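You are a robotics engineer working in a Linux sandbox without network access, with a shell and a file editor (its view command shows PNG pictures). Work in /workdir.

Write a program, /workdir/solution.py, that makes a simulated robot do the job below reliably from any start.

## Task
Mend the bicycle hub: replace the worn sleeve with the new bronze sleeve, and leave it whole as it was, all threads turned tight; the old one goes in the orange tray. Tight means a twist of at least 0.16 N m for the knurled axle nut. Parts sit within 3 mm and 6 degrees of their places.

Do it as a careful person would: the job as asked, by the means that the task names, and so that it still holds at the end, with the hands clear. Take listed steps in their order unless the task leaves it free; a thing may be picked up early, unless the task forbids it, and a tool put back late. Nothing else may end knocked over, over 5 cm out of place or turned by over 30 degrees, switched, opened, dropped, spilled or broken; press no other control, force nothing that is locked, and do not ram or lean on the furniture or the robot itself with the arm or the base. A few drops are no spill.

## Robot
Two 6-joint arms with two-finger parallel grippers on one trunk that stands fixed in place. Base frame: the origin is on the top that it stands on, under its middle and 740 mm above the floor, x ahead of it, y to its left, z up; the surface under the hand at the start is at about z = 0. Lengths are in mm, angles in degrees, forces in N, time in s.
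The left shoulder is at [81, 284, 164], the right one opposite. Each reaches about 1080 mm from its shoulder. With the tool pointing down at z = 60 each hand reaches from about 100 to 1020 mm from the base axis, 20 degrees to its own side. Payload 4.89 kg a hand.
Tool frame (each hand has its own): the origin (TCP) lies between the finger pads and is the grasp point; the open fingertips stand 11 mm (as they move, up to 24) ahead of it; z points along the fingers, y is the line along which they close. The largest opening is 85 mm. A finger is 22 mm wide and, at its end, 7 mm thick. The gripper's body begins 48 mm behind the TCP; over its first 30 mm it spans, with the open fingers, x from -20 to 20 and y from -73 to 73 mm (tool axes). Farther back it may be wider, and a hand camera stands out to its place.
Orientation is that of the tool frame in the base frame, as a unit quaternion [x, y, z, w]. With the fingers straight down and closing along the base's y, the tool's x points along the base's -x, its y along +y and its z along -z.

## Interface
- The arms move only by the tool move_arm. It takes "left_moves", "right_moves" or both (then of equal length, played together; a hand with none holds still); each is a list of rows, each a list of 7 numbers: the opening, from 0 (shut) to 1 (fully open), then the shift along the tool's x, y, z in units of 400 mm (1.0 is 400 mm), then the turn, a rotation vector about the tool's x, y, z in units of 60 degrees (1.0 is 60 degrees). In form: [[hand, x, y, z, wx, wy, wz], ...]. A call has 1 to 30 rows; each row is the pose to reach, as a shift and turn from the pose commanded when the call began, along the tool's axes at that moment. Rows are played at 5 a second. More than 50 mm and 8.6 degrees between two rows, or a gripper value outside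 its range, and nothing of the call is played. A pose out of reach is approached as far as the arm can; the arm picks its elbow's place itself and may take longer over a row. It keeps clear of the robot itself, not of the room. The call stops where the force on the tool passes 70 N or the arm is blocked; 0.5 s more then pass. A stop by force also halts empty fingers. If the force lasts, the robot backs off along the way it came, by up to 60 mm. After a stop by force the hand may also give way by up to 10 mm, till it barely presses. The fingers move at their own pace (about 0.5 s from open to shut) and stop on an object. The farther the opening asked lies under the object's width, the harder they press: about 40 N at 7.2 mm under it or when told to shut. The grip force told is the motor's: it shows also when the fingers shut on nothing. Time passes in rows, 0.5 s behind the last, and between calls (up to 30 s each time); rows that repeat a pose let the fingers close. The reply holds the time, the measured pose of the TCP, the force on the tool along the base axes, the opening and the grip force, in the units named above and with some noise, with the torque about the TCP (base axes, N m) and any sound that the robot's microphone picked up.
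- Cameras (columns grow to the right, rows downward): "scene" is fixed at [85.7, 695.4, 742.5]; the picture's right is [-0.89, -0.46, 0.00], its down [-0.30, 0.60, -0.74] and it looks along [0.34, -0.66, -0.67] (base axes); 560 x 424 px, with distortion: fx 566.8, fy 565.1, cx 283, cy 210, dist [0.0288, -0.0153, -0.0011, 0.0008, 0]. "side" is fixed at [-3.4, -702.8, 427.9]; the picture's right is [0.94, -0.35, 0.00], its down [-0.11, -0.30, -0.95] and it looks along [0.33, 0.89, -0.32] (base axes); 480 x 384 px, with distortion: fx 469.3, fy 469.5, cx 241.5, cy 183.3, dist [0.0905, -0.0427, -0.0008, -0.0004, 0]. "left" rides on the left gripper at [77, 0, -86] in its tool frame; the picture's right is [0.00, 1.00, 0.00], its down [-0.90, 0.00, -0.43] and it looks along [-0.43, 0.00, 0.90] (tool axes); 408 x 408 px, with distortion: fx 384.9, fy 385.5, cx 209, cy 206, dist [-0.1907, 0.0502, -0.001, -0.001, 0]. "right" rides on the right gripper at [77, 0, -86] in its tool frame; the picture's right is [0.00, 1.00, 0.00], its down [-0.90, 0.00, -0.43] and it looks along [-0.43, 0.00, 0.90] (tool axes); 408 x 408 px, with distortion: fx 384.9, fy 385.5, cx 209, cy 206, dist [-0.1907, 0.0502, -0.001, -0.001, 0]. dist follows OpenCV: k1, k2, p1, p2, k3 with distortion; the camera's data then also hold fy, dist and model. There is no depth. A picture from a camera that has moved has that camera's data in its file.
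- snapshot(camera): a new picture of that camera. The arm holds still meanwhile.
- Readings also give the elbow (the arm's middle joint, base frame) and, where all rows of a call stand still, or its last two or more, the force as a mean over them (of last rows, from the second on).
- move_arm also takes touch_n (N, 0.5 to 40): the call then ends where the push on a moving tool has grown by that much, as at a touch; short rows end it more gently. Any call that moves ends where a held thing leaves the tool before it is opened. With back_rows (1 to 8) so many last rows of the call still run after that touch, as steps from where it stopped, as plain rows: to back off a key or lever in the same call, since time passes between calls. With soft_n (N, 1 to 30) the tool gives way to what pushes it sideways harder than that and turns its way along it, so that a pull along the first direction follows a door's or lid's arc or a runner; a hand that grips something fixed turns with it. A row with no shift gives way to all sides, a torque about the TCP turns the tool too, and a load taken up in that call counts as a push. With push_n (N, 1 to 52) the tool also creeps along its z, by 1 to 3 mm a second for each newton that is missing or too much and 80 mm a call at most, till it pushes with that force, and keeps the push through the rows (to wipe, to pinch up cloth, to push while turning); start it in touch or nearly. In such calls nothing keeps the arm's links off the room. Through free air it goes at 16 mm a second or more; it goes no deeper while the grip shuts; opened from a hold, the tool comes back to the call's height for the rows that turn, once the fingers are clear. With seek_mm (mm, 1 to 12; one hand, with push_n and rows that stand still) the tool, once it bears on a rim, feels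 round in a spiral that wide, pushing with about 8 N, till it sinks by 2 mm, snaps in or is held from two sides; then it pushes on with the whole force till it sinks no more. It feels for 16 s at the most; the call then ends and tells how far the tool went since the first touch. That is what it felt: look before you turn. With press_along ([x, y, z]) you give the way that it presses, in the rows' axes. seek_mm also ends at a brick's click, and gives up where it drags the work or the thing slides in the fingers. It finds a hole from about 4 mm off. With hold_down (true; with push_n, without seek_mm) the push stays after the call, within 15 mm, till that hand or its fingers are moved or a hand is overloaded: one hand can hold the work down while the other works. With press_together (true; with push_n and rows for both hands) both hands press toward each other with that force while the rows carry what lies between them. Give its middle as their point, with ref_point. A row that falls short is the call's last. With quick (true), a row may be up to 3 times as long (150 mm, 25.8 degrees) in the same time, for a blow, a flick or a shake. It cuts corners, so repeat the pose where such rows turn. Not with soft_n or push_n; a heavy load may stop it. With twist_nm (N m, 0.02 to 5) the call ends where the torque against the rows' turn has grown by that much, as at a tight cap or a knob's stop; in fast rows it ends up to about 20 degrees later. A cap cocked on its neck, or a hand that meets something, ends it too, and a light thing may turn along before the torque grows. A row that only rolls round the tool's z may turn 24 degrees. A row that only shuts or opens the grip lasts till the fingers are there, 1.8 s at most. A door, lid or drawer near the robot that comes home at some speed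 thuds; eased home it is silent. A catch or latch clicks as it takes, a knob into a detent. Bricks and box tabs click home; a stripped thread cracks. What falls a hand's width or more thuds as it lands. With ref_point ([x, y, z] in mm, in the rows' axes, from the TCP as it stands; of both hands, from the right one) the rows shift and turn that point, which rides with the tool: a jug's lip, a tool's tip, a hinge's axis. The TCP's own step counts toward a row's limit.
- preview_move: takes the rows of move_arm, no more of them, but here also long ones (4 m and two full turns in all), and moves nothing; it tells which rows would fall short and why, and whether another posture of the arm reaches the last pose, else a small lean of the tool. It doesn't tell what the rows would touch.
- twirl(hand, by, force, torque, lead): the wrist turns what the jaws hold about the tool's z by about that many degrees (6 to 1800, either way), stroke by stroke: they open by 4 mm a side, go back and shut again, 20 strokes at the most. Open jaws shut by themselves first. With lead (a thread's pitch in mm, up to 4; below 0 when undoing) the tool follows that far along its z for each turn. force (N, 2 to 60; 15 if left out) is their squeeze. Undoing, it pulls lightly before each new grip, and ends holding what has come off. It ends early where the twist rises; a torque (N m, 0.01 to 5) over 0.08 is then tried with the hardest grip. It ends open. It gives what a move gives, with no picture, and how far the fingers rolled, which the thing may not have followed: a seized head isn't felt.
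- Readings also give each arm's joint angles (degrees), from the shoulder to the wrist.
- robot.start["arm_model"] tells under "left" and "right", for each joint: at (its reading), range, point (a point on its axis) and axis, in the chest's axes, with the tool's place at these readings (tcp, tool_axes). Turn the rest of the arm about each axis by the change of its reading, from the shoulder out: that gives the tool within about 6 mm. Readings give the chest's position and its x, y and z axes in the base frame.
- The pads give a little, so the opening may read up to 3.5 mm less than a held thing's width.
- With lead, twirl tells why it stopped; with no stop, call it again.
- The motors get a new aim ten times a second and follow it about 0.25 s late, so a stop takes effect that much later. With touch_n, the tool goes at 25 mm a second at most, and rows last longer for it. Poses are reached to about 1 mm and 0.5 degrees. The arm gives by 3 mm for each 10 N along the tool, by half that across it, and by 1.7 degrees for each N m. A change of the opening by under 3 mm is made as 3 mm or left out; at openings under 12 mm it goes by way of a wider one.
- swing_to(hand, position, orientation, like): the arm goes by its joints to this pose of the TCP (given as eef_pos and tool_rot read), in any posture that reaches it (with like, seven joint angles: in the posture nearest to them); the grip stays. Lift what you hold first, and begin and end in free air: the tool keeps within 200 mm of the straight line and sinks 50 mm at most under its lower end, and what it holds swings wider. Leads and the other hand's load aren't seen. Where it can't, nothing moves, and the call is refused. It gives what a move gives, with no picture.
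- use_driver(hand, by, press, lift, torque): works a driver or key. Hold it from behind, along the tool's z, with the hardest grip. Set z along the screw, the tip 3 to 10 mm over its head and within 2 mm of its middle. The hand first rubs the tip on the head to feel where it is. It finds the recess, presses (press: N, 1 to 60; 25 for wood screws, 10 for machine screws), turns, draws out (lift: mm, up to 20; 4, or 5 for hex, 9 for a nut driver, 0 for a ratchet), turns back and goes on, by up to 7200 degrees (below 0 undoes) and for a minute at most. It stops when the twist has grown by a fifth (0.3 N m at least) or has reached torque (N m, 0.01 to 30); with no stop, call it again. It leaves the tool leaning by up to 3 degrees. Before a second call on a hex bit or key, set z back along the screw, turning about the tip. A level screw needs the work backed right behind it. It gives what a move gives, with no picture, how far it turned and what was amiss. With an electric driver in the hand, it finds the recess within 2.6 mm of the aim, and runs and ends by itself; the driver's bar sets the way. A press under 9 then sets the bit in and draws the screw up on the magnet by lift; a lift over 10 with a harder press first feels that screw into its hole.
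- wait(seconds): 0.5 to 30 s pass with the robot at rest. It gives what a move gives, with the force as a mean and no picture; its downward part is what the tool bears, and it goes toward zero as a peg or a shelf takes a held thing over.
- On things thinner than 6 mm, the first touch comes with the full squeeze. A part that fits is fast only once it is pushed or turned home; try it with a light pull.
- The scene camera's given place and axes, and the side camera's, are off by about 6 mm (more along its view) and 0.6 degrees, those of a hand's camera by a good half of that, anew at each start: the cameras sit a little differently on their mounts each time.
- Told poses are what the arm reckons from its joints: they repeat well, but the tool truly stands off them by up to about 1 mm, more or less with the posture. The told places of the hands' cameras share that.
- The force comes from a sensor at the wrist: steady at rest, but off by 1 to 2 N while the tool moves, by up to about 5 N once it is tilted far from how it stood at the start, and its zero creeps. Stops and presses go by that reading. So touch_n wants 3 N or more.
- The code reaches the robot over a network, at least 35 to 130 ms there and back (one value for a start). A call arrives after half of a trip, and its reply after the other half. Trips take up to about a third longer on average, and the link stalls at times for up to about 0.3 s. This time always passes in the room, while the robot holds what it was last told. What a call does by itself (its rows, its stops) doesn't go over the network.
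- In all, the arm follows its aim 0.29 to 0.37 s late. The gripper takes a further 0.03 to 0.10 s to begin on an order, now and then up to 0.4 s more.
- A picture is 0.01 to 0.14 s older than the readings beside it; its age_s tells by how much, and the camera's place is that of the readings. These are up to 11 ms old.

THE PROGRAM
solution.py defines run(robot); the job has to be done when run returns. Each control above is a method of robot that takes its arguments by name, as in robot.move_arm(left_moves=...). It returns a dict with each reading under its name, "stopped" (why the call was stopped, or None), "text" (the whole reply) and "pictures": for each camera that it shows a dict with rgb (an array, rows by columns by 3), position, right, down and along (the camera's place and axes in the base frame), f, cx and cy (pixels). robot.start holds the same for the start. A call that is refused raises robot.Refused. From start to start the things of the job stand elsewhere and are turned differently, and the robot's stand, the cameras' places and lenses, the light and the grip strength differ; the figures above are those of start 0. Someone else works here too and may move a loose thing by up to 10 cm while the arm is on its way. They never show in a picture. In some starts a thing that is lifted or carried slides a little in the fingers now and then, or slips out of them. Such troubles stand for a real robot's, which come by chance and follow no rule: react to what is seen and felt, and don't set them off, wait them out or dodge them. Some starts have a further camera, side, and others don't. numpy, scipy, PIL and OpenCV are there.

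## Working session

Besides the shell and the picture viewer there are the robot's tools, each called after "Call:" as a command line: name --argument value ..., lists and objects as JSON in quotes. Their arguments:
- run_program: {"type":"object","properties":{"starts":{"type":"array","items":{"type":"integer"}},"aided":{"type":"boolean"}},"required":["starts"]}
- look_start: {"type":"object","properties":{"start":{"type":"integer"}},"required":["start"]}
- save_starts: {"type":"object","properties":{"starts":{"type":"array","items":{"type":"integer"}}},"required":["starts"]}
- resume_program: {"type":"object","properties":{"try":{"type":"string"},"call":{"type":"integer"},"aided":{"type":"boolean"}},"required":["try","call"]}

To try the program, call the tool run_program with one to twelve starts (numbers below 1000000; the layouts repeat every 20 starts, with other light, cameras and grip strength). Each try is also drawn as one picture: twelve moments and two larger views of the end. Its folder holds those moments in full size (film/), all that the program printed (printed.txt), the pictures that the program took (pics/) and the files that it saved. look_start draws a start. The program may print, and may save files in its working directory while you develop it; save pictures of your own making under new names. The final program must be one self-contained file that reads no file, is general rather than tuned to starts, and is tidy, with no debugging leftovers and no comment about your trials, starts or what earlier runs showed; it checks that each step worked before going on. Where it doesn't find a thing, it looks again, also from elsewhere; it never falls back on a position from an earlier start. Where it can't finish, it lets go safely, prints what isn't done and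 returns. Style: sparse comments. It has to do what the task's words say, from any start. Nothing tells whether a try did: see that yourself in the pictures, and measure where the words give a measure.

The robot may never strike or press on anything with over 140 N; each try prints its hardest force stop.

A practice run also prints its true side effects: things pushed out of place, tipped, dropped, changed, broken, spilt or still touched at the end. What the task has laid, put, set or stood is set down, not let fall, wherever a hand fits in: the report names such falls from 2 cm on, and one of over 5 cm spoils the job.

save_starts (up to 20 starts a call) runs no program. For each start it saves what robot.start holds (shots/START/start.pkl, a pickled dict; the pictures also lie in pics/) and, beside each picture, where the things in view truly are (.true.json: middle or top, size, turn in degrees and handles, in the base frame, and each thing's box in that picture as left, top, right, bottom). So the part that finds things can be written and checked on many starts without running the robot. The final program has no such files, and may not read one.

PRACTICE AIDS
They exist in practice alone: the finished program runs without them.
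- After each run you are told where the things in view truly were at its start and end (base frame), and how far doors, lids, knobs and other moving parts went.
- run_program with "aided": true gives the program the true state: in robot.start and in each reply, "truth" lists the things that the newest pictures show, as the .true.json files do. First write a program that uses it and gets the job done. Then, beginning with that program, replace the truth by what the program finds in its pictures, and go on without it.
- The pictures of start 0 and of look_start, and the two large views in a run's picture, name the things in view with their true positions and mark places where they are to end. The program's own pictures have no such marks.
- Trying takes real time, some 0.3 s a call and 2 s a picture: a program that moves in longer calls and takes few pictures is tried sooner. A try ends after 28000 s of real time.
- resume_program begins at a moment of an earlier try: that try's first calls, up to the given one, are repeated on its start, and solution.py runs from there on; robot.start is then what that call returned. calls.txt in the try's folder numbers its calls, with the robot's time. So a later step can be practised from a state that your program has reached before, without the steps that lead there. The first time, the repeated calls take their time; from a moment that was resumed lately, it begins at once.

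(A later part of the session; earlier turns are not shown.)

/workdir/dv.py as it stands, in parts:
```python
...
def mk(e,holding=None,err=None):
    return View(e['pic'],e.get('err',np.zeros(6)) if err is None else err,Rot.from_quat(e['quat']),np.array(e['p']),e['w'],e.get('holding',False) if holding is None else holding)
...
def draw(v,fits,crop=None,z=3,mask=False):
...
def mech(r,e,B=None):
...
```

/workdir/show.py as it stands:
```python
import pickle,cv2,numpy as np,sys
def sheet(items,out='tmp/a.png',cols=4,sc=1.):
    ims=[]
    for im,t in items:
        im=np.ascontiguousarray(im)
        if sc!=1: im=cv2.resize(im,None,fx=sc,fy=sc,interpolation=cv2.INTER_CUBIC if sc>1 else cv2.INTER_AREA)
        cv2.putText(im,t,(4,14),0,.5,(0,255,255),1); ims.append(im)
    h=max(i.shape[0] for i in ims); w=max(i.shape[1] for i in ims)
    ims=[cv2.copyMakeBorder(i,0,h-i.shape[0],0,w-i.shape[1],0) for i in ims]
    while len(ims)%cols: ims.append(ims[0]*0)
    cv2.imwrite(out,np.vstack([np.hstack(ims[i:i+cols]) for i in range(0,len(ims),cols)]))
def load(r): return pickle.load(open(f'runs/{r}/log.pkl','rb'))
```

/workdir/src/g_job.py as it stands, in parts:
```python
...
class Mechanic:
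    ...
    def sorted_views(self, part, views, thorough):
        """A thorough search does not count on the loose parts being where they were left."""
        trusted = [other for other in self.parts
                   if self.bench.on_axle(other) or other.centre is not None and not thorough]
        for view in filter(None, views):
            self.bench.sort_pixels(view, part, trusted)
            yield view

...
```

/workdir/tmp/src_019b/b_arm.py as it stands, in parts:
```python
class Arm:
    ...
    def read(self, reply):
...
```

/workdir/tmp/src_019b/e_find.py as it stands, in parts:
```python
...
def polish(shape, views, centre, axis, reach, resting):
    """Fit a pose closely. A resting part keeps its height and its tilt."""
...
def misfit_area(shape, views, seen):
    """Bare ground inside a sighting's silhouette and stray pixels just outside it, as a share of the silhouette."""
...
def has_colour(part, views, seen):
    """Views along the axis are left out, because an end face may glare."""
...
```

Call:
run_program --starts '[64,65,66,67,68,69,70,71,72,73,81,108]' --aided true

```text
start 64: the program ran to its end; ended at 609 s after 361 calls; force stops 0; side effects: none; picture: runs/020_start64/film.png
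truly, at the start (base frame, mm): bronze sleeve middle [154.0, 104.0, 18.0], turned 17.0 degrees; hub shell middle [250.0, 147.0, 76.0], turned -90.0 degrees; sprocket middle [250.0, 147.0, 129.0], turned -90.0 degrees; knurled axle nut middle [250.0, 147.0, 147.0], turned -90.0 degrees; orange tray top [276.0, -83.0, 4.0], turned -35.0 degrees; hub leaflet middle [584.0, 119.0, 133.0], turned -108.0 degrees; orange tray middle [276.0, -83.0, 15.0], turned -35.0 degrees
truly, at the end (base frame, mm): bronze sleeve middle [250.0, 148.0, 72.0], turned 18.0 degrees; hub shell middle [250.0, 148.0, 76.0], turned -90.0 degrees; sprocket middle [249.0, 147.0, 129.0], turned -90.0 degrees; knurled axle nut middle [250.0, 147.0, 147.0], turned 101.0 degrees; worn sleeve middle [277.0, -83.0, 22.0], turned -60.0 degrees; orange tray top [276.0, -83.0, 4.0], turned -35.0 degrees; orange tray middle [276.0, -83.0, 15.0], turned -35.0 degrees; hub leaflet middle [584.0, 119.0, 133.0], turned -108.0 degrees; puncture kit middle [170.0, -880.0, 8.0], turned -6.0 degrees
The hub is mended and the worn sleeve is in the tray.
calls 361 t 609 cpu 39 pics 51

start 65: the program ran to its end; ended at 579 s after 336 calls; force stops 0; side effects: none; picture: runs/020_start65/film.png
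truly, at the start (base frame, mm): bronze sleeve middle [238.0, -28.0, 18.0], turned -180.0 degrees; hub shell middle [200.0, 97.0, 76.0], turned -90.0 degrees; sprocket middle [200.0, 97.0, 129.0], turned -90.0 degrees; knurled axle nut middle [200.0, 97.0, 147.0], turned -90.0 degrees; orange tray top [200.0, -203.0, 4.0], turned -90.0 degrees; hub leaflet middle [533.0, 199.0, 133.0], turned -70.0 degrees
truly, at the end (base frame, mm): bronze sleeve middle [201.0, 97.0, 72.0], turned -180.0 degrees; hub shell middle [199.0, 98.0, 76.0], turned -90.0 degrees; sprocket middle [200.0, 98.0, 129.0], turned -90.0 degrees; knurled axle nut middle [200.0, 97.0, 147.0], turned 63.0 degrees; worn sleeve middle [202.0, -203.0, 22.0], turned -90.0 degrees; orange tray top [200.0, -203.0, 4.0], turned -90.0 degrees; orange tray middle [200.0, -203.0, 15.0], turned -90.0 degrees; puncture kit middle [120.0, -930.0, 8.0], turned -6.0 degrees; valve box middle [250.0, -930.0, 8.0], turned 5.0 degrees
The hub is mended and the worn sleeve is in the tray.
calls 336 t 579 cpu 37 pics 48

start 66: the program ran to its end; ended at 561 s after 334 calls; force stops 0; side effects: none; picture: runs/020_start66/film.png
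truly, at the start (base frame, mm): bronze sleeve middle [133.0, -2.0, 18.0], turned 147.0 degrees; hub shell middle [250.0, 147.0, 76.0], turned -90.0 degrees; sprocket middle [250.0, 147.0, 129.0], turned -90.0 degrees; knurled axle nut middle [250.0, 147.0, 147.0], turned -90.0 degrees; orange tray top [329.0, -69.0, 4.0], turned -133.0 degrees; hub leaflet middle [505.0, 244.0, 133.0], turned -91.0 degrees; orange tray middle [329.0, -69.0, 15.0], turned -133.0 degrees
truly, at the end (base frame, mm): bronze sleeve middle [250.0, 146.0, 72.0], turned -50.0 degrees; hub shell middle [250.0, 147.0, 76.0], turned -90.0 degrees; sprocket middle [250.0, 146.0, 129.0], turned -90.0 degrees; knurled axle nut middle [250.0, 147.0, 147.0], turned 81.0 degrees; worn sleeve middle [331.0, -69.0, 22.0], turned -105.0 degrees; orange tray top [329.0, -69.0, 4.0], turned -133.0 degrees; orange tray middle [329.0, -69.0, 15.0], turned -133.0 degrees; hub leaflet middle [505.0, 244.0, 133.0], turned -91.0 degrees; puncture kit middle [170.0, -880.0, 8.0], turned -6.0 degrees
The hub is mended and the worn sleeve is in the tray.
calls 334 t 561 cpu 36 pics 45

start 67: the program ran to its end; ended at 569 s after 333 calls; force stops 0; side effects: none; picture: runs/020_start67/film.png
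truly, at the start (base frame, mm): bronze sleeve middle [120.0, 153.0, 18.0], turned -67.0 degrees; hub shell middle [200.0, 147.0, 76.0], turned -90.0 degrees; sprocket middle [200.0, 147.0, 129.0], turned -90.0 degrees; knurled axle nut middle [200.0, 147.0, 147.0], turned -90.0 degrees; orange tray top [253.0, -14.0, 4.0], turned 70.0 degrees; hub leaflet middle [542.0, 86.0, 133.0], turned -100.0 degrees
truly, at the end (base frame, mm): bronze sleeve middle [199.0, 146.0, 72.0], turned -83.0 degrees; hub shell middle [200.0, 147.0, 76.0], turned -90.0 degrees; sprocket middle [200.0, 147.0, 129.0], turned -90.0 degrees; knurled axle nut middle [200.0, 147.0, 147.0], turned 61.0 degrees; worn sleeve middle [255.0, -15.0, 22.0], turned -90.0 degrees; orange tray top [253.0, -14.0, 4.0], turned 70.0 degrees; orange tray middle [253.0, -14.0, 15.0], turned 70.0 degrees; hub leaflet middle [542.0, 86.0, 133.0], turned -100.0 degrees; puncture kit middle [120.0, -880.0, 8.0], turned -6.0 degrees; brown mailer left inner wall middle [170.0, -1008.0, 2.0], turned to 0.0 degrees (shut 90.0, open 0.0); valve box middle [250.0, -880.0, 8.0], turned 5.0 degrees
truly, parts that move: brown mailer left inner wall turns from 90 (shut) to 0 (open) degrees: 0 at the start, 0 to 0 on the way, 0 at the end
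The hub is mended and the worn sleeve is in the tray.
calls 333 t 569 cpu 36 pics 46

start 68: the program ran to its end; ended at 643 s after 387 calls; force stops 0; side effects: none; picture: runs/020_start68/film.png
truly, at the start (base frame, mm): bronze sleeve middle [217.0, 204.0, 18.0], turned -118.0 degrees; hub shell middle [250.0, 97.0, 76.0], turned -90.0 degrees; sprocket middle [250.0, 97.0, 129.0], turned -90.0 degrees; knurled axle nut middle [250.0, 97.0, 147.0], turned -90.0 degrees; orange tray top [250.0, -203.0, 4.0], turned -90.0 degrees; hub leaflet middle [528.0, 96.0, 133.0], turned -90.0 degrees; orange tray middle [250.0, -203.0, 15.0], turned -90.0 degrees
truly, at the end (base frame, mm): bronze sleeve middle [250.0, 97.0, 72.0], turned -90.0 degrees; hub shell middle [250.0, 97.0, 76.0], turned -90.0 degrees; sprocket middle [249.0, 97.0, 129.0], turned -90.0 degrees; knurled axle nut middle [250.0, 97.0, 147.0], turned 67.0 degrees; worn sleeve middle [252.0, -202.0, 22.0], turned -90.0 degrees; orange tray top [250.0, -203.0, 4.0], turned -90.0 degrees; orange tray middle [250.0, -203.0, 15.0], turned -90.0 degrees; puncture kit middle [170.0, -930.0, 8.0], turned -6.0 degrees
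The hub is mended and the worn sleeve is in the tray.
calls 387 t 643 cpu 50 pics 54

start 69: the program ran to its end; ended at 683 s after 421 calls; force stops 0; side effects: none; picture: runs/020_start69/film.png
truly, at the start (base frame, mm): bronze sleeve middle [215.0, -25.0, 18.0], turned 99.0 degrees; hub shell middle [200.0, 97.0, 76.0], turned -90.0 degrees; sealed bearing middle [200.0, 97.0, 113.0], turned -90.0 degrees; sprocket middle [200.0, 97.0, 129.0], turned -90.0 degrees; knurled axle nut middle [200.0, 97.0, 147.0], turned -90.0 degrees; orange tray top [200.0, -203.0, 4.0], turned -90.0 degrees; hub leaflet middle [437.0, 25.0, 133.0], turned -83.0 degrees
truly, at the end (base frame, mm): bronze sleeve middle [201.0, 98.0, 72.0], turned 92.0 degrees; hub shell middle [200.0, 98.0, 76.0], turned -90.0 degrees; sealed bearing middle [200.0, 97.0, 113.0], turned -90.0 degrees; sprocket middle [199.0, 97.0, 129.0], turned -90.0 degrees; knurled axle nut middle [200.0, 97.0, 147.0], turned 62.0 degrees; worn sleeve middle [204.0, -203.0, 22.0], turned -90.0 degrees; orange tray top [200.0, -203.0, 4.0], turned -90.0 degrees; orange tray middle [200.0, -203.0, 15.0], turned -90.0 degrees; hub leaflet middle [437.0, 25.0, 133.0], turned -83.0 degrees; puncture kit middle [120.0, -930.0, 8.0], turned -6.0 degrees; valve box middle [250.0, -930.0, 8.0], turned 5.0 degrees
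the bearing slipped out of the fingers; trying again
the bronze sleeve slipped out of the fingers; trying again
the axle nut slipped out of the fingers; trying again
The hub is mended and the worn sleeve is in the tray.
calls 421 t 683 cpu 58 pics 61

start 70: the program ran to its end; ended at 572 s after 332 calls; force stops 0; side effects: none; picture: runs/020_start70/film.png
truly, at the start (base frame, mm): bronze sleeve middle [310.0, 168.0, 18.0], turned 29.0 degrees; hub shell middle [300.0, 47.0, 76.0], turned -90.0 degrees; sprocket middle [300.0, 47.0, 129.0], turned -90.0 degrees; knurled axle nut middle [300.0, 47.0, 147.0], turned -90.0 degrees; orange tray top [300.0, -253.0, 4.0], turned -90.0 degrees; hub leaflet middle [603.0, -77.0, 133.0], turned -98.0 degrees
truly, at the end (base frame, mm): bronze sleeve middle [300.0, 47.0, 72.0], turned 29.0 degrees; hub shell middle [301.0, 47.0, 76.0], turned -90.0 degrees; sprocket middle [300.0, 47.0, 129.0], turned -90.0 degrees; knurled axle nut middle [300.0, 47.0, 147.0], turned 67.0 degrees; worn sleeve middle [301.0, -253.0, 22.0], turned -90.0 degrees; orange tray top [300.0, -253.0, 4.0], turned -90.0 degrees; orange tray middle [300.0, -253.0, 15.0], turned -90.0 degrees; hub leaflet middle [603.0, -77.0, 133.0], turned -98.0 degrees; puncture kit middle [220.0, -980.0, 8.0], turned -6.0 degrees
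The hub is mended and the worn sleeve is in the tray.
calls 332 t 572 cpu 37 pics 46

start 71: the program ran to its end; ended at 650 s after 404 calls; force stops 0; side effects: none; picture: runs/020_start71/film.png
truly, at the start (base frame, mm): bronze sleeve middle [195.0, 47.0, 18.0], turned 2.0 degrees; hub shell middle [250.0, 147.0, 76.0], turned -90.0 degrees; sprocket middle [250.0, 147.0, 129.0], turned -90.0 degrees; knurled axle nut middle [250.0, 147.0, 147.0], turned -90.0 degrees; orange tray top [250.0, -153.0, 4.0], turned -90.0 degrees; hub leaflet middle [575.0, 235.0, 133.0], turned -84.0 degrees
truly, at the end (base frame, mm): bronze sleeve middle [251.0, 147.0, 72.0], turned 1.0 degrees; hub shell middle [250.0, 147.0, 76.0], turned -90.0 degrees; sprocket middle [250.0, 146.0, 129.0], turned -90.0 degrees; knurled axle nut middle [250.0, 147.0, 147.0], turned 54.0 degrees; worn sleeve middle [251.0, -154.0, 22.0], turned -90.0 degrees; orange tray top [250.0, -153.0, 4.0], turned -90.0 degrees; orange tray middle [250.0, -153.0, 15.0], turned -90.0 degrees; puncture kit middle [170.0, -880.0, 8.0], turned -6.0 degrees
the hub shell slipped out of the fingers; trying again
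the axle nut slipped out of the fingers; trying again
The hub is mended and the worn sleeve is in the tray.
calls 404 t 650 cpu 48 pics 57

start 72: the program ran to its end; ended at 613 s after 369 calls; force stops 0; side effects: none; picture: runs/020_start72/film.png
truly, at the start (base frame, mm): bronze sleeve middle [196.0, 223.0, 18.0], turned 111.0 degrees; hub shell middle [200.0, 97.0, 76.0], turned -90.0 degrees; sprocket middle [200.0, 97.0, 129.0], turned -90.0 degrees; knurled axle nut middle [200.0, 97.0, 147.0], turned -90.0 degrees; orange tray top [235.0, -62.0, 4.0], turned 8.0 degrees; hub leaflet middle [499.0, 110.0, 133.0], turned -107.0 degrees
truly, at the end (base frame, mm): bronze sleeve middle [201.0, 97.0, 72.0], turned 113.0 degrees; hub shell middle [200.0, 97.0, 76.0], turned -90.0 degrees; sprocket middle [199.0, 97.0, 129.0], turned -90.0 degrees; knurled axle nut middle [200.0, 97.0, 147.0], turned 62.0 degrees; worn sleeve middle [237.0, -62.0, 22.0], turned -150.0 degrees; orange tray top [235.0, -62.0, 4.0], turned 8.0 degrees; orange tray middle [235.0, -62.0, 15.0], turned 8.0 degrees; hub leaflet middle [499.0, 110.0, 133.0], turned -107.0 degrees; puncture kit middle [120.0, -930.0, 8.0], turned -6.0 degrees; valve box middle [250.0, -930.0, 8.0], turned 5.0 degrees
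The hub is mended and the worn sleeve is in the tray.
calls 369 t 613 cpu 45 pics 51

start 73: the program ran to its end; ended at 571 s after 337 calls; force stops 0; side effects: none; picture: runs/020_start73/film.png
truly, at the start (base frame, mm): bronze sleeve middle [265.0, 90.0, 18.0], turned 124.0 degrees; hub shell middle [150.0, 47.0, 76.0], turned -90.0 degrees; sprocket middle [150.0, 47.0, 129.0], turned -90.0 degrees; knurled axle nut middle [150.0, 47.0, 147.0], turned -90.0 degrees; orange tray top [90.0, -154.0, 4.0], turned -104.0 degrees; hub leaflet middle [511.0, -18.0, 133.0], turned -102.0 degrees
truly, at the end (base frame, mm): bronze sleeve middle [151.0, 47.0, 72.0], turned 121.0 degrees; hub shell middle [150.0, 47.0, 76.0], turned -90.0 degrees; sprocket middle [151.0, 47.0, 129.0], turned -90.0 degrees; knurled axle nut middle [150.0, 47.0, 147.0], turned 50.0 degrees; worn sleeve middle [94.0, -153.0, 22.0], turned -45.0 degrees; orange tray top [90.0, -154.0, 4.0], turned -104.0 degrees; orange tray middle [90.0, -154.0, 15.0], turned -104.0 degrees; puncture kit middle [70.0, -980.0, 8.0], turned -6.0 degrees; valve box middle [200.0, -980.0, 8.0], turned 5.0 degrees
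The hub is mended and the worn sleeve is in the tray.
calls 337 t 571 cpu 42 pics 47

start 81: the program ran to its end; ended at 572 s after 336 calls; force stops 0; side effects: none; picture: runs/020_start81/film.png
truly, at the start (base frame, mm): bronze sleeve middle [350.0, 138.0, 18.0], turned -20.0 degrees; hub shell middle [250.0, 147.0, 76.0], turned -90.0 degrees; sprocket middle [250.0, 147.0, 129.0], turned -90.0 degrees; knurled axle nut middle [250.0, 147.0, 147.0], turned -90.0 degrees; orange tray top [250.0, -153.0, 4.0], turned -90.0 degrees; hub leaflet middle [557.0, 232.0, 133.0], turned -81.0 degrees
truly, at the end (base frame, mm): bronze sleeve middle [250.0, 148.0, 72.0], turned 148.0 degrees; hub shell middle [249.0, 147.0, 76.0], turned -90.0 degrees; sprocket middle [251.0, 147.0, 129.0], turned -90.0 degrees; knurled axle nut middle [250.0, 147.0, 147.0], turned 60.0 degrees; worn sleeve middle [250.0, -153.0, 22.0], turned -90.0 degrees; orange tray top [250.0, -153.0, 4.0], turned -90.0 degrees; orange tray middle [250.0, -153.0, 15.0], turned -90.0 degrees; puncture kit middle [170.0, -880.0, 8.0], turned -6.0 degrees
The hub is mended and the worn sleeve is in the tray.
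calls 336 t 572 cpu 37 pics 47

start 108: the program ran to its end; ended at 660 s after 417 calls; force stops 0; side effects: none; picture: runs/020_start108/film.png
truly, at the start (base frame, mm): bronze sleeve middle [217.0, 204.0, 18.0], turned -118.0 degrees; hub shell middle [250.0, 97.0, 76.0], turned -90.0 degrees; sprocket middle [250.0, 97.0, 129.0], turned -90.0 degrees; knurled axle nut middle [250.0, 97.0, 147.0], turned -90.0 degrees; hub leaflet middle [528.0, 96.0, 133.0], turned -90.0 degrees; orange tray middle [250.0, -203.0, 15.0], turned -90.0 degrees
truly, at the end (base frame, mm): bronze sleeve middle [250.0, 97.0, 72.0], turned -87.0 degrees; hub shell middle [249.0, 97.0, 76.0], turned -90.0 degrees; sprocket middle [249.0, 97.0, 129.0], turned -90.0 degrees; knurled axle nut middle [250.0, 97.0, 147.0], turned 67.0 degrees; worn sleeve middle [252.0, -203.0, 22.0], turned -90.0 degrees; orange tray top [250.0, -203.0, 4.0], turned -90.0 degrees; orange tray middle [250.0, -203.0, 15.0], turned -90.0 degrees; puncture kit middle [170.0, -930.0, 8.0], turned -6.0 degrees
The hub is mended and the worn sleeve is in the tray.
calls 417 t 660 cpu 62 pics 58
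```

```bash
cd /workdir && export OMP_NUM_THREADS=1 OPENBLAS_NUM_THREADS=1 && timeout 500 python tmp/margins.py 020; cat tmp/slips.py | head -30; timeout 200 python tmp/slips.py 020
```

```text
020_start108 survey 4 locate 4 leaflet d-2 side-4 yaw-1 half223 cal ['0.56'] twist 0.38 seek 0 confirmNone 0 threadtries 2
020_start64 survey 4 locate 2 leaflet d1 side-31 yaw0 half249 cal ['0.55'] twist 0.43 seek 1 confirmNone 1 threadtries 2
     confirm bearing 0.0, 0.0, 1.0 [(21.0, 0.06)] ['truth bearing [333.0, 345.0, 6.0] tilt 0 [0.0, 12.0]']
020_start65 survey 4 locate 2 leaflet d1 side30 yaw0 half251 cal ['0.59'] twist 0.5 seek 1 confirmNone 0 threadtries 2
020_start66 survey 4 locate 2 leaflet d1 side2 yaw0 half229 cal ['0.53'] twist 0.58 seek 0 confirmNone 0 threadtries 2
020_start67 survey 4 locate 2 leaflet d-1 side-19 yaw0 half239 cal ['0.54'] twist 0.45 seek 0 confirmNone 0 threadtries 2
020_start68 survey 4 locate 2 leaflet d-0 side-4 yaw-1 half223 cal ['0.57'] twist 0.39 seek 0 confirmNone 1 threadtries 2
     confirm bronze sleeve 0.0, 0.0, 1.0 [(-77.0, -0.19)] ['truth bronze sleeve [222.0, 266.0, 18.0] tilt 0 [0.0, 36.0]']
020_start69 survey 4 locate 2 leaflet d1 side26 yaw0 half248 cal ['0.54'] twist 0.37 seek 1 confirmNone 0 threadtries 2
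020_start70 survey 4 locate 2 leaflet d-2 side-17 yaw0 half243 cal ['0.58'] twist 0.42 seek 0 confirmNone 0 threadtries 2
020_start71 survey 4 locate 2 leaflet d0 side2 yaw0 half220 cal ['0.56'] twist 0.4 seek 1 confirmNone 0 threadtries 2
020_start72 survey 4 locate 2 leaflet d3 side-34 yaw0 half249 cal ['0.57'] twist 0.43 seek 1 confirmNone 0 threadtries 2
020_start73 survey 4 locate 2 leaflet d-0 side-22 yaw0 half247 cal ['0.56'] twist 0.39 seek 0 confirmNone 0 threadtries 2
020_start81 survey 4 locate 2 leaflet d0 side16 yaw0 half237 cal ['0.56'] twist 0.45 seek 0 confirmNone 0 threadtries 2
('confirm', 'axle nut') 26 [(0.77, '67'), (0.8, '65'), (0.8, '69'), (0.81, '69')] median 0.88
('confirm', 'bearing') 25 [(0.68, '67'), (0.68, '70'), (0.71, '69'), (0.73, '73')] median 0.77
('confirm', 'bronze sleeve') 17 [(0.77, '108'), (0.79, '108'), (0.79, '67'), (0.8, '68')] median 0.82
('confirm', 'hub shell') 25 [(0.75, '67'), (0.76, '69'), (0.78, '64'), (0.78, '67')] median 0.82
('confirm', 'sprocket') 24 [(0.47, '69'), (0.47, '73'), (0.48, '67'), (0.48, '71')] median 0.56
('confirm', 'worn sleeve') 12 [(0.57, '67'), (0.58, '69'), (0.59, '66'), (0.61, '64')] median 0.615
('flip', 'axle nut') 14 [(1.23, '65'), (1.44, '68'), (1.49, '72'), (1.53, '81')] median 1.725
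('flip', 'hub shell') 13 [(1.38, '64'), (1.38, '69'), (1.39, '72'), (1.4, '65')] median 1.43
('flip', 'sprocket') 12 [(1.34, '68'), (1.35, '70'), (1.37, '65'), (1.38, '108')] median 1.4449999999999998
import glob,re
for f in sorted(glob.glob('runs/01[3-9]*/log.txt')):
    T=open(f).read().splitlines()
    for i,l in enumerate(T):
        if re.match(r'the .* (slipped out|is no longer)',l):
            mv=[j for j in range(i) if re.match(r' *#\d+ t\d+ l',T[j])][-2:]
            inj=any(x.startswith('DROP') for x in T[mv[0]:i])
            P=[re.search(r'p\[([^\]]*)\]',T[j])[1].split() for j in mv]
            nm=l[4:l.index(' slipped')] if 'slipped' in l else 'axle nut'
            nxt=next((x for x in T[i:] if 'truth '+nm in x),'')
            m=re.search(r'\[([^\]]*)\] tilt (\d+)',nxt)
            if not inj or (m and float(m[1].split(',')[2])<-50) or not m: print('INJ ' if inj else 'real',f[5:-8],nm,[[round(float(v)) for v in p] for p in P],'->',m and (m[1],m[2]))
real 013_start0 hub shell [[250, 146, 248], [97, -182, 248]] -> ('-34.0, -245.0, 28.0', '90')
real 013_start10 sprocket [[431, 166, 33], [431, 166, 114]] -> ('432.0, 165.0, 10.0', '0')
real 013_start4 bronze sleeve [[154, 102, 49], [154, 103, 186]] -> ('159.0, 75.0, 17.0', '90')
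real 013_start4 bronze sleeve [[162, 64, 89], [118, 139, 89]] -> ('133.0, 181.0, 17.0', '90')
real 013_start4 bearing [[382, 91, 29], [381, 91, 100]] -> ('381.0, 90.0, 6.0', '0')
real 013_start4 bearing [[382, 90, 29], [381, 91, 105]] -> ('381.0, 93.0, 6.0', '0')
real 015_start19 worn sleeve [[251, 147, 104], [250, 147, 218]] -> ('250.0, 147.0, 72.0', '1')
real 015_start19 bronze sleeve [[176, 28, 49], [176, 29, 168]] -> ('169.0, 19.0, 18.0', '0')
real 016_start20 axle nut [[250, 147, 197], [298, 10, 197]] -> ('286.0, 52.0, 8.0', '0')
real 016_start20 sprocket [[113, 139, 200], [113, 139, 182]] -> ('103.0, 102.0, 10.0', '0')
INJ  016_start28 hub shell [[249, 98, 248], [150, 126, 248]] -> ('-134.0, 165.0, -706.0', '180')
real 016_start29 axle nut [[347, 329, 191], [347, 329, 171]] -> ('346.0, 328.0, 8.0', '0')
real 016_start29 sprocket [[281, 260, 447], [282, 260, 447]] -> ('281.0, 261.0, 10.0', '0')
real 016_start29 bearing [[202, 97, 135], [201, 97, 195]] -> ('199.0, 98.0, 113.0', '0')
INJ  016_start29 hub shell [[459, 344, 356], [225, 104, 358]] -> ('711.0, 1649.0, -712.0', '90')
real 016_start30 axle nut [[431, 103, 192], [324, 54, 192]] -> ('362.0, 83.0, 8.0', '0')
INJ  016_start31 hub shell [[396, -20, 246], [285, 105, 246]] -> None
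real 017_start35 bronze sleeve [[165, 170, 49], [165, 170, 129]] -> ('77.0, 4.0, 17.0', '90')
real 017_start35 sprocket [[338, 282, 113], [312, 223, 138]] -> ('329.0, 262.0, 10.0', '0')
real 017_start47 sprocket [[377, 229, 114], [344, 107, 114]] -> ('347.0, 114.0, 10.0', '0')
real 017_start47 hub shell [[199, 147, 123], [200, 146, 236]] -> ('199.0, 148.0, 76.0', '0')
real 017_start49 hub shell [[409, 316, 80], [409, 316, 179]] -> ('420.0, 281.0, 28.0', '90')
real 019_start52 hub shell [[200, 96, 123], [200, 97, 245]] -> ('199.0, 97.0, 76.0', '0')
real 019_start55 axle nut [[361, 203, 106], [310, 171, 173]] -> ('313.0, 108.0, 8.0', '0')
real 019_start57 worn sleeve [[315, 286, 50], [315, 286, 130]] -> ('282.0, 304.0, 17.0', '90')
INJ  019_start59 hub shell [[248, 146, 244], [335, 17, 160]] -> None
INJ  019_start59 bronze sleeve [[289, 220, 165], [298, 255, 130]] -> None
INJ  019_start61 axle nut [[249, 147, 190], [312, 179, 120]] -> ('210.0, 927.0, -726.0', '90')
```

View /workdir/runs/020_start69/film.png

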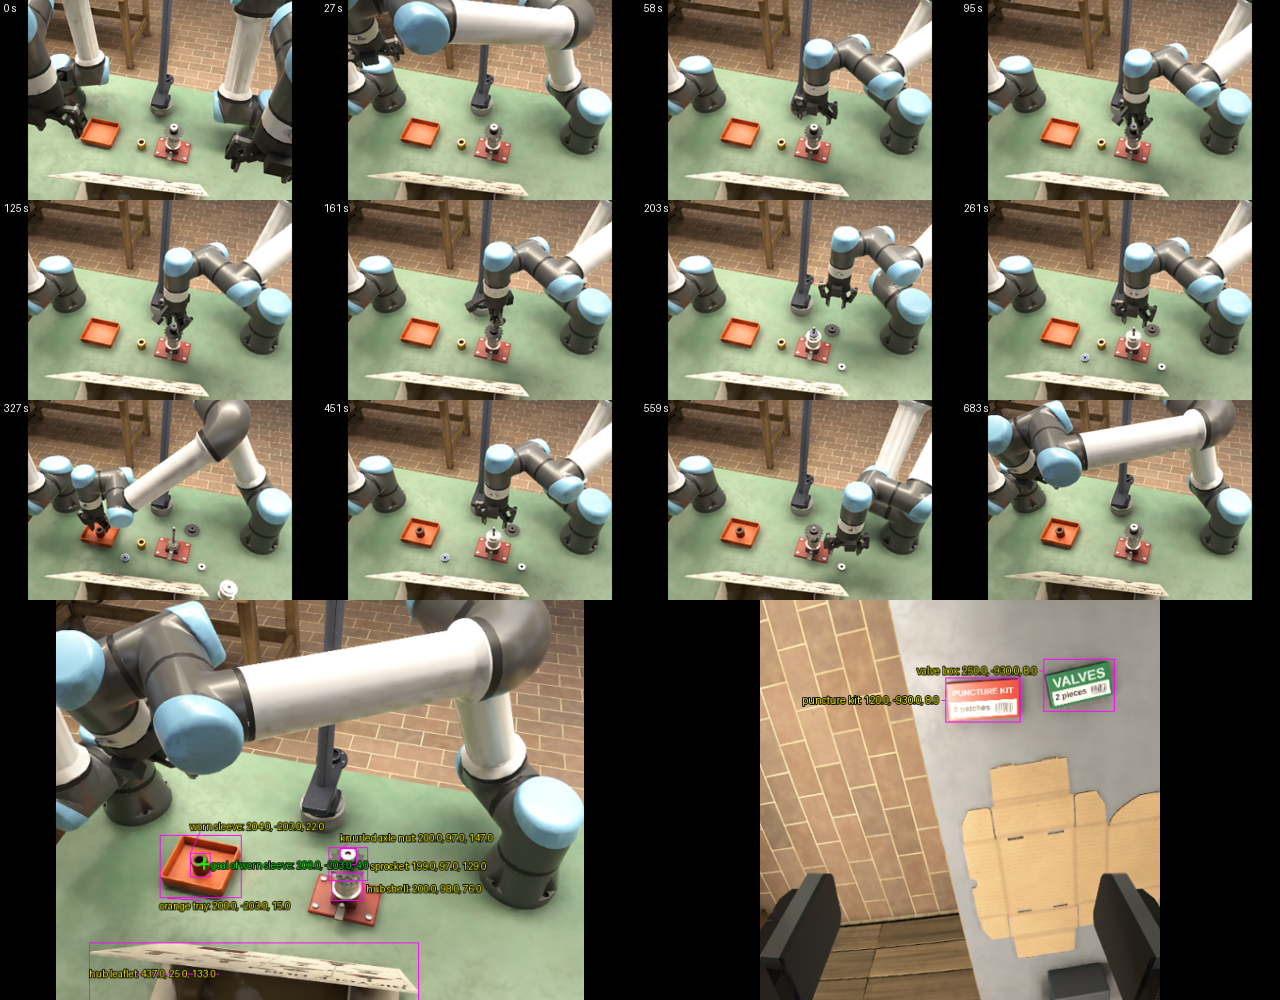

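```bash
cd /workdir && grep -nE "^ {0,6}[<>!] |truth bronze" runs/020_start108/log.txt | grep -vE "look|resting_poses|plan_place|pulls_free|gauge" | cut -c1-190 | sed -n 1,140p
```

```text
4:> survey []
23: > calibrate [[243.9 100.6   0. ]]
40: < calibrate = [view, view, view, view, view] cpu 6.2 
41: > locate [<bronze sleeve None [0.0, 0.0, 1.0]>, [view, view, view, view]]
42:  > candidates [<bronze sleeve None [0.0, 0.0, 1.0]>, [view, view, view, view], False]
43:  < candidates = [[204.2  31.   15. ], [218.1 204.7  15. ], [218.9 205.   15. ], [216.6 205.7  15. ], [382.5 240.3  15. ], [ 22.2 229.1  15. ]] cpu 0.2 
44:  > inspect [<bronze sleeve None [0.0, 0.0, 1.0]>, [204.2  31.   15. ], False]
49:       truth bronze sleeve [217.0, 204.0, 18.0] tilt 0 [0.0, 36.0]
56:       truth bronze sleeve [217.0, 204.0, 18.0] tilt 0 [0.0, 36.0]
58:   > identify [<bronze sleeve None [0.0, 0.0, 1.0]>, [view, view], [204.2  31.   15. ]]
61:    > leaning_poses [<bronze sleeve None [0.0, 0.0, 1.0]>, [view, view], [204.2  31.   15. ], [20 20 18], 1.50]
62:    < leaning_poses = [] cpu 3.1 
63:   < identify = S(0 q0.00 [0. 0. 0.] [0.0, 0.0, 1.0]) cpu 4.6 
64:  < inspect = False cpu 5.3 ['<bronze sleeve None [0.0, 0.0, 1.0]>']
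65:  > inspect [<bronze sleeve None [0.0, 0.0, 1.0]>, [218.1 204.7  15. ], False]
71:       truth bronze sleeve [217.0, 204.0, 18.0] tilt 0 [0.0, 36.0]
78:       truth bronze sleeve [217.0, 204.0, 18.0] tilt 0 [0.0, 36.0]
80:   > identify [<bronze sleeve None [0.0, 0.0, 1.0]>, [view, view], [218.1 204.7  15. ]]
83:   < identify = S(333 q0.81 [216.9 204.6  18. ] [0.0, 0.0, 1.0]) cpu 1.0 
84:  < inspect = True cpu 1.4 ['<bronze sleeve [216.9 204.6  18. ] [0.0, 0.0, 1.0]>']
85: < locate = None cpu 6.9 ['<bronze sleeve [216.9 204.6  18. ] [0.0, 0.0, 1.0]>']
86:< survey = None cpu 17.3 
87:> take_off [<axle nut [250.3  97.6 147.5] [0.0, 0.0, 1.0]>]
88: > fetch [<axle nut [250.3  97.6 147.5] [0.0, 0.0, 1.0]>]
89:  > pick [<axle nut [250.3  97.6 147.5] [0.0, 0.0, 1.0]>]
90:   > plan_grip [<axle nut [250.3  97.6 147.5] [0.0, 0.0, 1.0]>]
91:   < plan_grip = [H(axle nut w27.0 off[ 0.   0.  18.5] ax[-0.0, -0.0, -1.0] a0), [250.3  97.6 166. ], R(0 [ 0. -0.  0.])] cpu 0.1 
94:   > confirm [<axle nut [250.3  97.6 147.5] [0.0, 0.0, 1.0]>]
98:   < confirm = [250.3  97.6 147.5] cpu 0.5 
106:  < pick = None cpu 0.9 
107: < fetch = None cpu 0.9 
108: > unscrew [<axle nut None [0.0, 0.0, 1.0]>]
153: < unscrew = None cpu 0.1 
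154: > set_down []
162: < set_down = None cpu 0.8 
163:< take_off = None cpu 1.9 
164:> take_off [<sprocket [250.3  97.6 129. ] [0.0, 0.0, 1.0]>]
165: > fetch [<sprocket [250.3  97.6 129. ] [0.0, 0.0, 1.0]>]
166:  > pick [<sprocket [250.3  97.6 129. ] [0.0, 0.0, 1.0]>]
167:   > plan_grip [<sprocket [250.3  97.6 129. ] [0.0, 0.0, 1.0]>]
168:   < plan_grip = [H(sprocket w29.0 off[ 0.   0.  22.5] ax[-0.0, -0.0, -1.0] a0), [250.3  97.6 151.5], R(0 [ 0. -0.  0.])] cpu 0.3 
171:   > confirm [<sprocket [250.3  97.6 129. ] [0.0, 0.0, 1.0]>]
175:   < confirm = [249.7  97.7 129. ] cpu 0.4 
183:  < pick = None cpu 1.1 
184: < fetch = None cpu 1.1 
185: > set_down []
194: < set_down = None cpu 0.8 
195:< take_off = None cpu 1.9 
196:> take_off [<bearing [250.3  97.6 113. ] [0.0, 0.0, 1.0]>]
197: > fetch [<bearing [250.3  97.6 113. ] [0.0, 0.0, 1.0]>]
198:  > pick [<bearing [250.3  97.6 113. ] [0.0, 0.0, 1.0]>]
199:   > plan_grip [<bearing [250.3  97.6 113. ] [0.0, 0.0, 1.0]>]
200:   < plan_grip = [H(bearing w31.0 off[ 0.   0.  22.5] ax[-0.0, -0.0, -1.0] a0), [250.3  97.6 135.5], R(0 [ 0. -0.  0.])] cpu 0.2 
204:   > confirm [<bearing [250.3  97.6 113. ] [0.0, 0.0, 1.0]>]
208:   < confirm = [250.3  97.8 113. ] cpu 0.4 
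216:  < pick = None cpu 0.9 
217: < fetch = None cpu 0.9 
218: > set_down []
227: < set_down = None cpu 0.6 
228:< take_off = None cpu 1.5 
229:> take_off [<hub shell [250.3  97.6  76. ] [0.0, 0.0, 1.0]>]
230: > fetch [<hub shell [250.3  97.6  76. ] [0.0, 0.0, 1.0]>]
231:  > pick [<hub shell [250.3  97.6  76. ] [0.0, 0.0, 1.0]>]
232:   > plan_grip [<hub shell [250.3  97.6  76. ] [0.0, 0.0, 1.0]>]
233:   < plan_grip = [H(hub shell w42.0 off[ 0.   0.  46.5] ax[-0.0, -0.0, -1.0] a0), [250.3  97.6 122.5], R(0 [ 0. -0.  0.])] cpu 0.3 
237:   > confirm [<hub shell [250.3  97.6  76. ] [0.0, 0.0, 1.0]>]
241:   < confirm = [250.3  97.5  76. ] cpu 0.4 
249:  < pick = None cpu 1.2 
250: < fetch = None cpu 1.2 
251: > set_down []
260: < set_down = None cpu 0.8 
261:< take_off = None cpu 2.1 
262:> discard [<worn sleeve [250.3  97.6  72. ] [0.0, 0.0, 1.0]>]
263: > find_tray []
269: < find_tray = [view] cpu 0.2 
270: > fetch [<worn sleeve [250.3  97.6  72. ] [0.0, 0.0, 1.0]>]
271:  > pick [<worn sleeve [250.3  97.6  72. ] [0.0, 0.0, 1.0]>]
272:   > plan_grip [<worn sleeve [250.3  97.6  72. ] [0.0, 0.0, 1.0]>]
273:   < plan_grip = [H(worn sleeve w33.0 off[ 0.   0.  31.5] ax[-0.0, -0.0, -1.0] a0), [250.3  97.6 103.5], R(0 [ 0. -0.  0.])] cpu 0.6 
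277:   > confirm [<worn sleeve [250.3  97.6  72. ] [0.0, 0.0, 1.0]>]
281:   < confirm = [249.2  97.7  72. ] cpu 0.5 
289:  < pick = None cpu 1.4 
290: < fetch = None cpu 1.4 
291: > set_down [[[ 251.9 -202.7    4. ]]]
302: < set_down = None cpu 0.9 
303: > find_tray []
310: < find_tray = [view] cpu 0.1 
311:< discard = None cpu 3.0 
312:> slide_on [<bronze sleeve [216.9 204.6  18. ] [0.0, 0.0, 1.0]>]
313: > bring_over_axle [<bronze sleeve [216.9 204.6  18. ] [0.0, 0.0, 1.0]>]
314:  > fetch [<bronze sleeve [216.9 204.6  18. ] [0.0, 0.0, 1.0]>]
315:   > pick [<bronze sleeve [216.9 204.6  18. ] [0.0, 0.0, 1.0]>]
316:    > plan_grip [<bronze sleeve [216.9 204.6  18. ] [0.0, 0.0, 1.0]>]
317:    < plan_grip = [H(bronze sleeve w33.0 off[ 0.   0.  31.5] ax[-0.0, -0.0, -1.0] a0), [216.9 204.6  49.5], R(0 [ 0. -0.  0.])] cpu 1.4 
322:    > confirm [<bronze sleeve [216.9 204.6  18. ] [0.0, 0.0, 1.0]>]
324:        truth bronze sleeve [217.0, 204.0, 18.0] tilt 0 [0.0, 36.0]
326:    < confirm = [216.7 204.5  18. ] cpu 0.5 
332:   < pick = None cpu 2.0 
333:   > pick [<bronze sleeve None [0.0, 0.0, 1.0]>]
334:    > locate [<bronze sleeve None [0.0, 0.0, 1.0]>]
335:     > candidates [<bronze sleeve None [0.0, 0.0, 1.0]>, [], False]
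336:     < candidates = [] cpu 0.0 
341:         truth bronze sleeve [214.0, 303.0, 18.0] tilt 0 [0.0, 36.0]
343:     > candidates [<bronze sleeve None [0.0, 0.0, 1.0]>, [view], False]
344:     < candidates = [[216.3 306.3  15. ], [ -3.3 263.1  15. ], [  5.9 349.7  15. ]] cpu 0.1 
345:     > inspect [<bronze sleeve None [0.0, 0.0, 1.0]>, [216.3 306.3  15. ], False]
351:          truth bronze sleeve [214.0, 303.0, 18.0] tilt 0 [0.0, 36.0]
358:          truth bronze sleeve [214.0, 303.0, 18.0] tilt 0 [0.0, 36.0]
360:      > identify [<bronze sleeve None [0.0, 0.0, 1.0]>, [view, view], [216.3 306.3  15. ]]
373:      < identify = S(0 q0.00 [0. 0. 0.] [0.0, 0.0, 1.0]) cpu 6.3 
379:          truth bronze sleeve [214.0, 303.0, 18.0] tilt 0 [0.0, 36.0]
386:          truth bronze sleeve [214.0, 303.0, 18.0] tilt 0 [0.0, 36.0]
388:      > identify [<bronze sleeve None [0.0, 0.0, 1.0]>, [view, view], [216.3 306.3  15. ]]
401:      < identify = S(276 q0.94 [214.6 303.   18. ] [0.0, 0.0, 1.0]) cpu 5.0 
402:     < inspect = True cpu 12.0 ['<bronze sleeve [214.6 303.   18. ] [0.0, 0.0, 1.0]>']
403:    < locate = None cpu 12.2 ['<bronze sleeve [214.6 303.   18. ] [0.0, 0.0, 1.0]>']
404:    > plan_grip [<bronze sleeve [214.6 303.   18. ] [0.0, 0.0, 1.0]>]
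406:    < plan_grip = [H(bronze sleeve w33.0 off[ 0.  0. 11.] ax[0.259, 0.0, -0.966] a15), [217.3 302.2  28.6], R(-15 [ 4. 14. -0.])] cpu 0.9 
410:    > confirm [<bronze sleeve [214.6 303.   18. ] [0.0, 0.0, 1.0]>]
412:        truth bronze sleeve [214.0, 303.0, 18.0] tilt 0 [0.0, 36.0]
414:    < confirm = [214.4 303.9  18. ] cpu 0.4 
418:   < pick = None cpu 13.6 
419:   > set_down []
428:   < set_down = None cpu 0.2 
429:   > pick [<bronze sleeve None [0.0, 0.0, 1.0]>]
430:    > locate [<bronze sleeve None [0.0, 0.0, 1.0]>]
431:     > candidates [<bronze sleeve None [0.0, 0.0, 1.0]>, [], False]
432:     < candidates = [] cpu 0.0 
437:         truth bronze sleeve [136.0, 137.0, 18.0] tilt 0 [0.0, 36.0]
439:     > candidates [<bronze sleeve None [0.0, 0.0, 1.0]>, [view], False]
440:     < candidates = [[138.2 137.9  15. ]] cpu 0.0 
441:     > inspect [<bronze sleeve None [0.0, 0.0, 1.0]>, [138.2 137.9  15. ], False]
447:          truth bronze sleeve [136.0, 137.0, 18.0] tilt 0 [0.0, 36.0]
454:          truth bronze sleeve [136.0, 137.0, 18.0] tilt 0 [0.0, 36.0]
456:      > identify [<bronze sleeve None [0.0, 0.0, 1.0]>, [view, view], [138.2 137.9  15. ]]
469:      < identify = S(328 q0.81 [136.1 137.1  18. ] [0.0, 0.0, 1.0]) cpu 5.2 
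470:     < inspect = True cpu 5.5 ['<bronze sleeve [136.1 137.1  18. ] [0.0, 0.0, 1.0]>']
471:    < locate = None cpu 5.7 ['<bronze sleeve [136.1 137.1  18. ] [0.0, 0.0, 1.0]>']
472:    > plan_grip [<bronze sleeve [136.1 137.1  18. ] [0.0, 0.0, 1.0]>]
473:    < plan_grip = [H(bronze sleeve w33.0 off[ 0.   0.  31.5] ax[-0.0, -0.0, -1.0] a0), [136.1 137.1  49.5], R(0 [ 0. -0.  0.])] cpu 0.9 
```

```bash
cd /workdir && export OMP_NUM_THREADS=1 OPENBLAS_NUM_THREADS=1 && sed -n 345,401p runs/020_start108/log.txt | cut -c1-200 | grep -v preview; cat > tmp/v12.py <<'E'
exec(open('dv.py').read())
r='020_start108'; L=load(r)
ks=[k for k,e in enumerate(L) if 'pick/locate/inspect' in e['tag']][:4]
ims=[]
for k in ks:
    e=L[k]; v=mk(e); m=mech(r,e); p=m.by['bronze sleeve']; list(m.sorted_views(p,[v],False))
    c=np.array([214.4,303,18])
    im=draw(v,[(p.shape,c,Z)],z=1); im2=im.copy(); im2[v.stray]=(255,0,255); im2[v.bare]//=2
    s=polish(p.shape,[v],c,Z,3,True); print(k,s,has_colour(p,[v],s),misfit_area(p.shape,[v],s))
    ims.append(np.vstack([im,im2]))
cv2.imwrite('tmp/a.png',np.hstack(ims))
E
rm -f tmp/a.png; python tmp/v12.py
```

```text
     > inspect [<bronze sleeve None [0.0, 0.0, 1.0]>, [216.3 306.3  15. ], False]
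      > look [[216.3 306.3  15. ], 208.20, 0, -130, parts]
       #215 t337 l n20  p[202.7 276.9 318.9] R(-115 [ 23. -11.   0.]) q6 -78 w84.7 F[ 1.   0.8 -1.5] T0.03  
       #216 t339 l n6  p[202.6 277.3 209.8] R(-115 [ 23. -11.   0.]) q6 -78 w84.7 F[ 0.9  2.1 -1.3] T0.0  
       #217 t344 l n10 {'touch_n': 10} p[202.4 277.  112.4] R(-115 [ 23. -11.   0.]) q6 -78 w84.7 F[ 0.7  1.7 -0.7] T0.0  
       #218 PIC 28
          truth bronze sleeve [214.0, 303.0, 18.0] tilt 0 [0.0, 36.0]
      < look = view cpu 0.2 
      > look [[216.3 306.3  15. ], 208.20, 0, -20, parts]
       #221 t345 l n1  p[202.4 277.2 119.7] R(-115 [ 23. -11.   0.]) q6 -78 w84.7 F[ 0.8  1.2 -1.6] T0.0  
       #222 t349 l n16  p[246.6 295.2 119.7] R(-20 [ 9. 24. -0.]) q6 -13 w84.7 F[1.4 1.5 0.7] T0.09  
       #223 t350 l n1 {'touch_n': 10} p[246.2 295.1 111.9] R(-20 [ 9. 24. -0.]) q6 -13 w84.7 F[1.9 1.4 1. ] T0.09  
       #224 PIC 29
          truth bronze sleeve [214.0, 303.0, 18.0] tilt 0 [0.0, 36.0]
      < look = view cpu 0.2 
      > identify [<bronze sleeve None [0.0, 0.0, 1.0]>, [view, view], [216.3 306.3  15. ]]
       > resting_poses [<bronze sleeve None [0.0, 0.0, 1.0]>, [view, view], [216.3 306.3  15. ], 30, 1.20]
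       < resting_poses = [S(181 q0.97 [215.5 303.1  18. ] [0.0, 0.0, 1.0]), S(98 q0.39 [216.2 303.5  16.6] [1.0, 0.1, 0.0]), S(96 q0.38 [217.1 302.9  16.6] [-0.98, 0.21, 0.0]), S(82 q0.33 [215.4 305.1
       > resting_poses [<axle nut [368.9  57.6   7.5] [0.0, 0.0, 1.0]>, [view, view], [215.5 303.1  18. ], 8, 1.20]
       < resting_poses = [] cpu 0.6 
       > resting_poses [<sprocket [306.9 249.6  10. ] [0.0, 0.0, 1.0]>, [view, view], [215.5 303.1  18. ], 8, 1.20]
       < resting_poses = [] cpu 0.2 
       > resting_poses [<bearing [244.9 -38.4   6. ] [0.0, 0.0, 1.0]>, [view, view], [215.5 303.1  18. ], 8, 1.20]
       < resting_poses = [S(152 q0.51 [217.6 307.1   6. ] [0.0, 0.0, 1.0])] cpu 0.5 
       > resting_poses [<hub shell [337.9 -38.4  34. ] [0.0, 0.0, 1.0]>, [view, view], [215.5 303.1  18. ], 8, 1.20]
       < resting_poses = [] cpu 3.2 
       > resting_poses [<worn sleeve [ 251.9 -202.7   22. ] [0.0, 0.0, 1.0]>, [view, view], [215.5 303.1  18. ], 8, 1.20]
       < resting_poses = [S(184 q0.99 [214.5 303.1  18. ] [0.0, 0.0, 1.0])] cpu 0.5 
      < identify = S(0 q0.00 [0. 0. 0.] [0.0, 0.0, 1.0]) cpu 6.3 
      > look [[216.3 306.3  15. ], 208.20, 25.60, 0, parts]
       #227 t357 l n1  p[246.3 295.2 120.1] R(-20 [ 9. 24. -0.]) q6 -13 w84.7 F[1.8 1.2 1. ] T0.04  
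       #228 t358 l n4  p[248.3 305.9 119.3] R(0 [-0. 26.  0.]) q6 -4 w84.7 F[1.6 0.1 1.3] T-0.04  
       #229 t359 l n1 {'touch_n': 10} p[248.5 305.9 112. ] R(-0 [-0. 26.  0.]) q6 -4 w84.7 F[1.2 0.7 1.6] T0.02  
       #230 PIC 30
          truth bronze sleeve [214.0, 303.0, 18.0] tilt 0 [0.0, 36.0]
      < look = view cpu 0.1 
      > look [[216.3 306.3  15. ], 208.20, 0, 105, parts]
       #233 t360 l n1  p[248.2 305.9 119.4] R(-0 [-0. 26.  0.]) q6 -4 w84.7 F[1.  0.8 1. ] T-0.01  
       #234 t364 l n16  p[227.3 264.1 127.1] R(105 [17.  4. -0.]) q6 130 w84.7 F[ 1.3  1.1 -0.7] T0.05  
       #235 t366 l n2 {'touch_n': 10} p[227.2 264.1 107.8] R(105 [17.  5. -0.]) q6 130 w84.7 F[1.4 1.1 0.5] T0.06  
       #236 PIC 31
          truth bronze sleeve [214.0, 303.0, 18.0] tilt 0 [0.0, 36.0]
      < look = view cpu 0.2 
      > identify [<bronze sleeve None [0.0, 0.0, 1.0]>, [view, view], [216.3 306.3  15. ]]
       > resting_poses [<bronze sleeve None [0.0, 0.0, 1.0]>, [view, view], [216.3 306.3  15. ], 30, 1.20]
       < resting_poses = [S(276 q0.94 [214.6 303.   18. ] [0.0, 0.0, 1.0]), S(134 q0.41 [213.4 306.5  16.6] [-0.31, 0.95, 0.0]), S(108 q0.37 [216.6 305.1  16.6] [0.86, 0.5, 0.0]), S(108 q0.34 [215.  3
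       > resting_poses [<axle nut [368.9  57.6   7.5] [0.0, 0.0, 1.0]>, [view, view], [214.6 303.   18. ], 8, 1.20]
       < resting_poses = [S(86 q0.53 [217.8 299.2   7.5] [0.0, 0.0, 1.0])] cpu 0.5 
       > resting_poses [<sprocket [306.9 249.6  10. ] [0.0, 0.0, 1.0]>, [view, view], [214.6 303.   18. ], 8, 1.20]
       < resting_poses = [] cpu 0.2 
       > resting_poses [<bearing [244.9 -38.4   6. ] [0.0, 0.0, 1.0]>, [view, view], [214.6 303.   18. ], 8, 1.20]
       < resting_poses = [S(155 q0.50 [217.2 300.    6. ] [0.0, 0.0, 1.0]), S(87 q0.31 [216.6 293.9  15.5] [-0.22, 0.97, 0.0])] cpu 0.3 
       > resting_poses [<hub shell [337.9 -38.4  34. ] [0.0, 0.0, 1.0]>, [view, view], [214.6 303.   18. ], 8, 1.20]
       < resting_poses = [] cpu 2.9 
       > resting_poses [<worn sleeve [ 251.9 -202.7   22. ] [0.0, 0.0, 1.0]>, [view, view], [214.6 303.   18. ], 8, 1.20]
       < resting_poses = [] cpu 0.4 
      < identify = S(276 q0.94 [214.6 303.   18. ] [0.0, 0.0, 1.0]) cpu 5.0 
28 Sighting(score=np.float64(180.18179769801208), quality=np.float64(0.9692974449418277), centre=array([215.7, 302.9,  18. ]), axis=array([0., 0., 1.])) True 0.003464818763326226
29 Sighting(score=np.float64(186.83358477108297), quality=np.float64(1.0048715044569456), centre=array([214.4, 303.1,  18. ]), axis=array([0., 0., 1.])) True 0.0021248339973439574
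30 Sighting(score=np.float64(188.24280499859438), quality=np.float64(1.0125853719384716), centre=array([214.3, 303.2,  18. ]), axis=array([0., 0., 1.])) True 0.022358264572797444
31 Sighting(score=np.float64(363.71152069343344), quality=np.float64(0.9057369042409706), centre=array([214.6, 302.9,  18. ]), axis=array([0., 0., 1.])) True 0.03718309859154929
```

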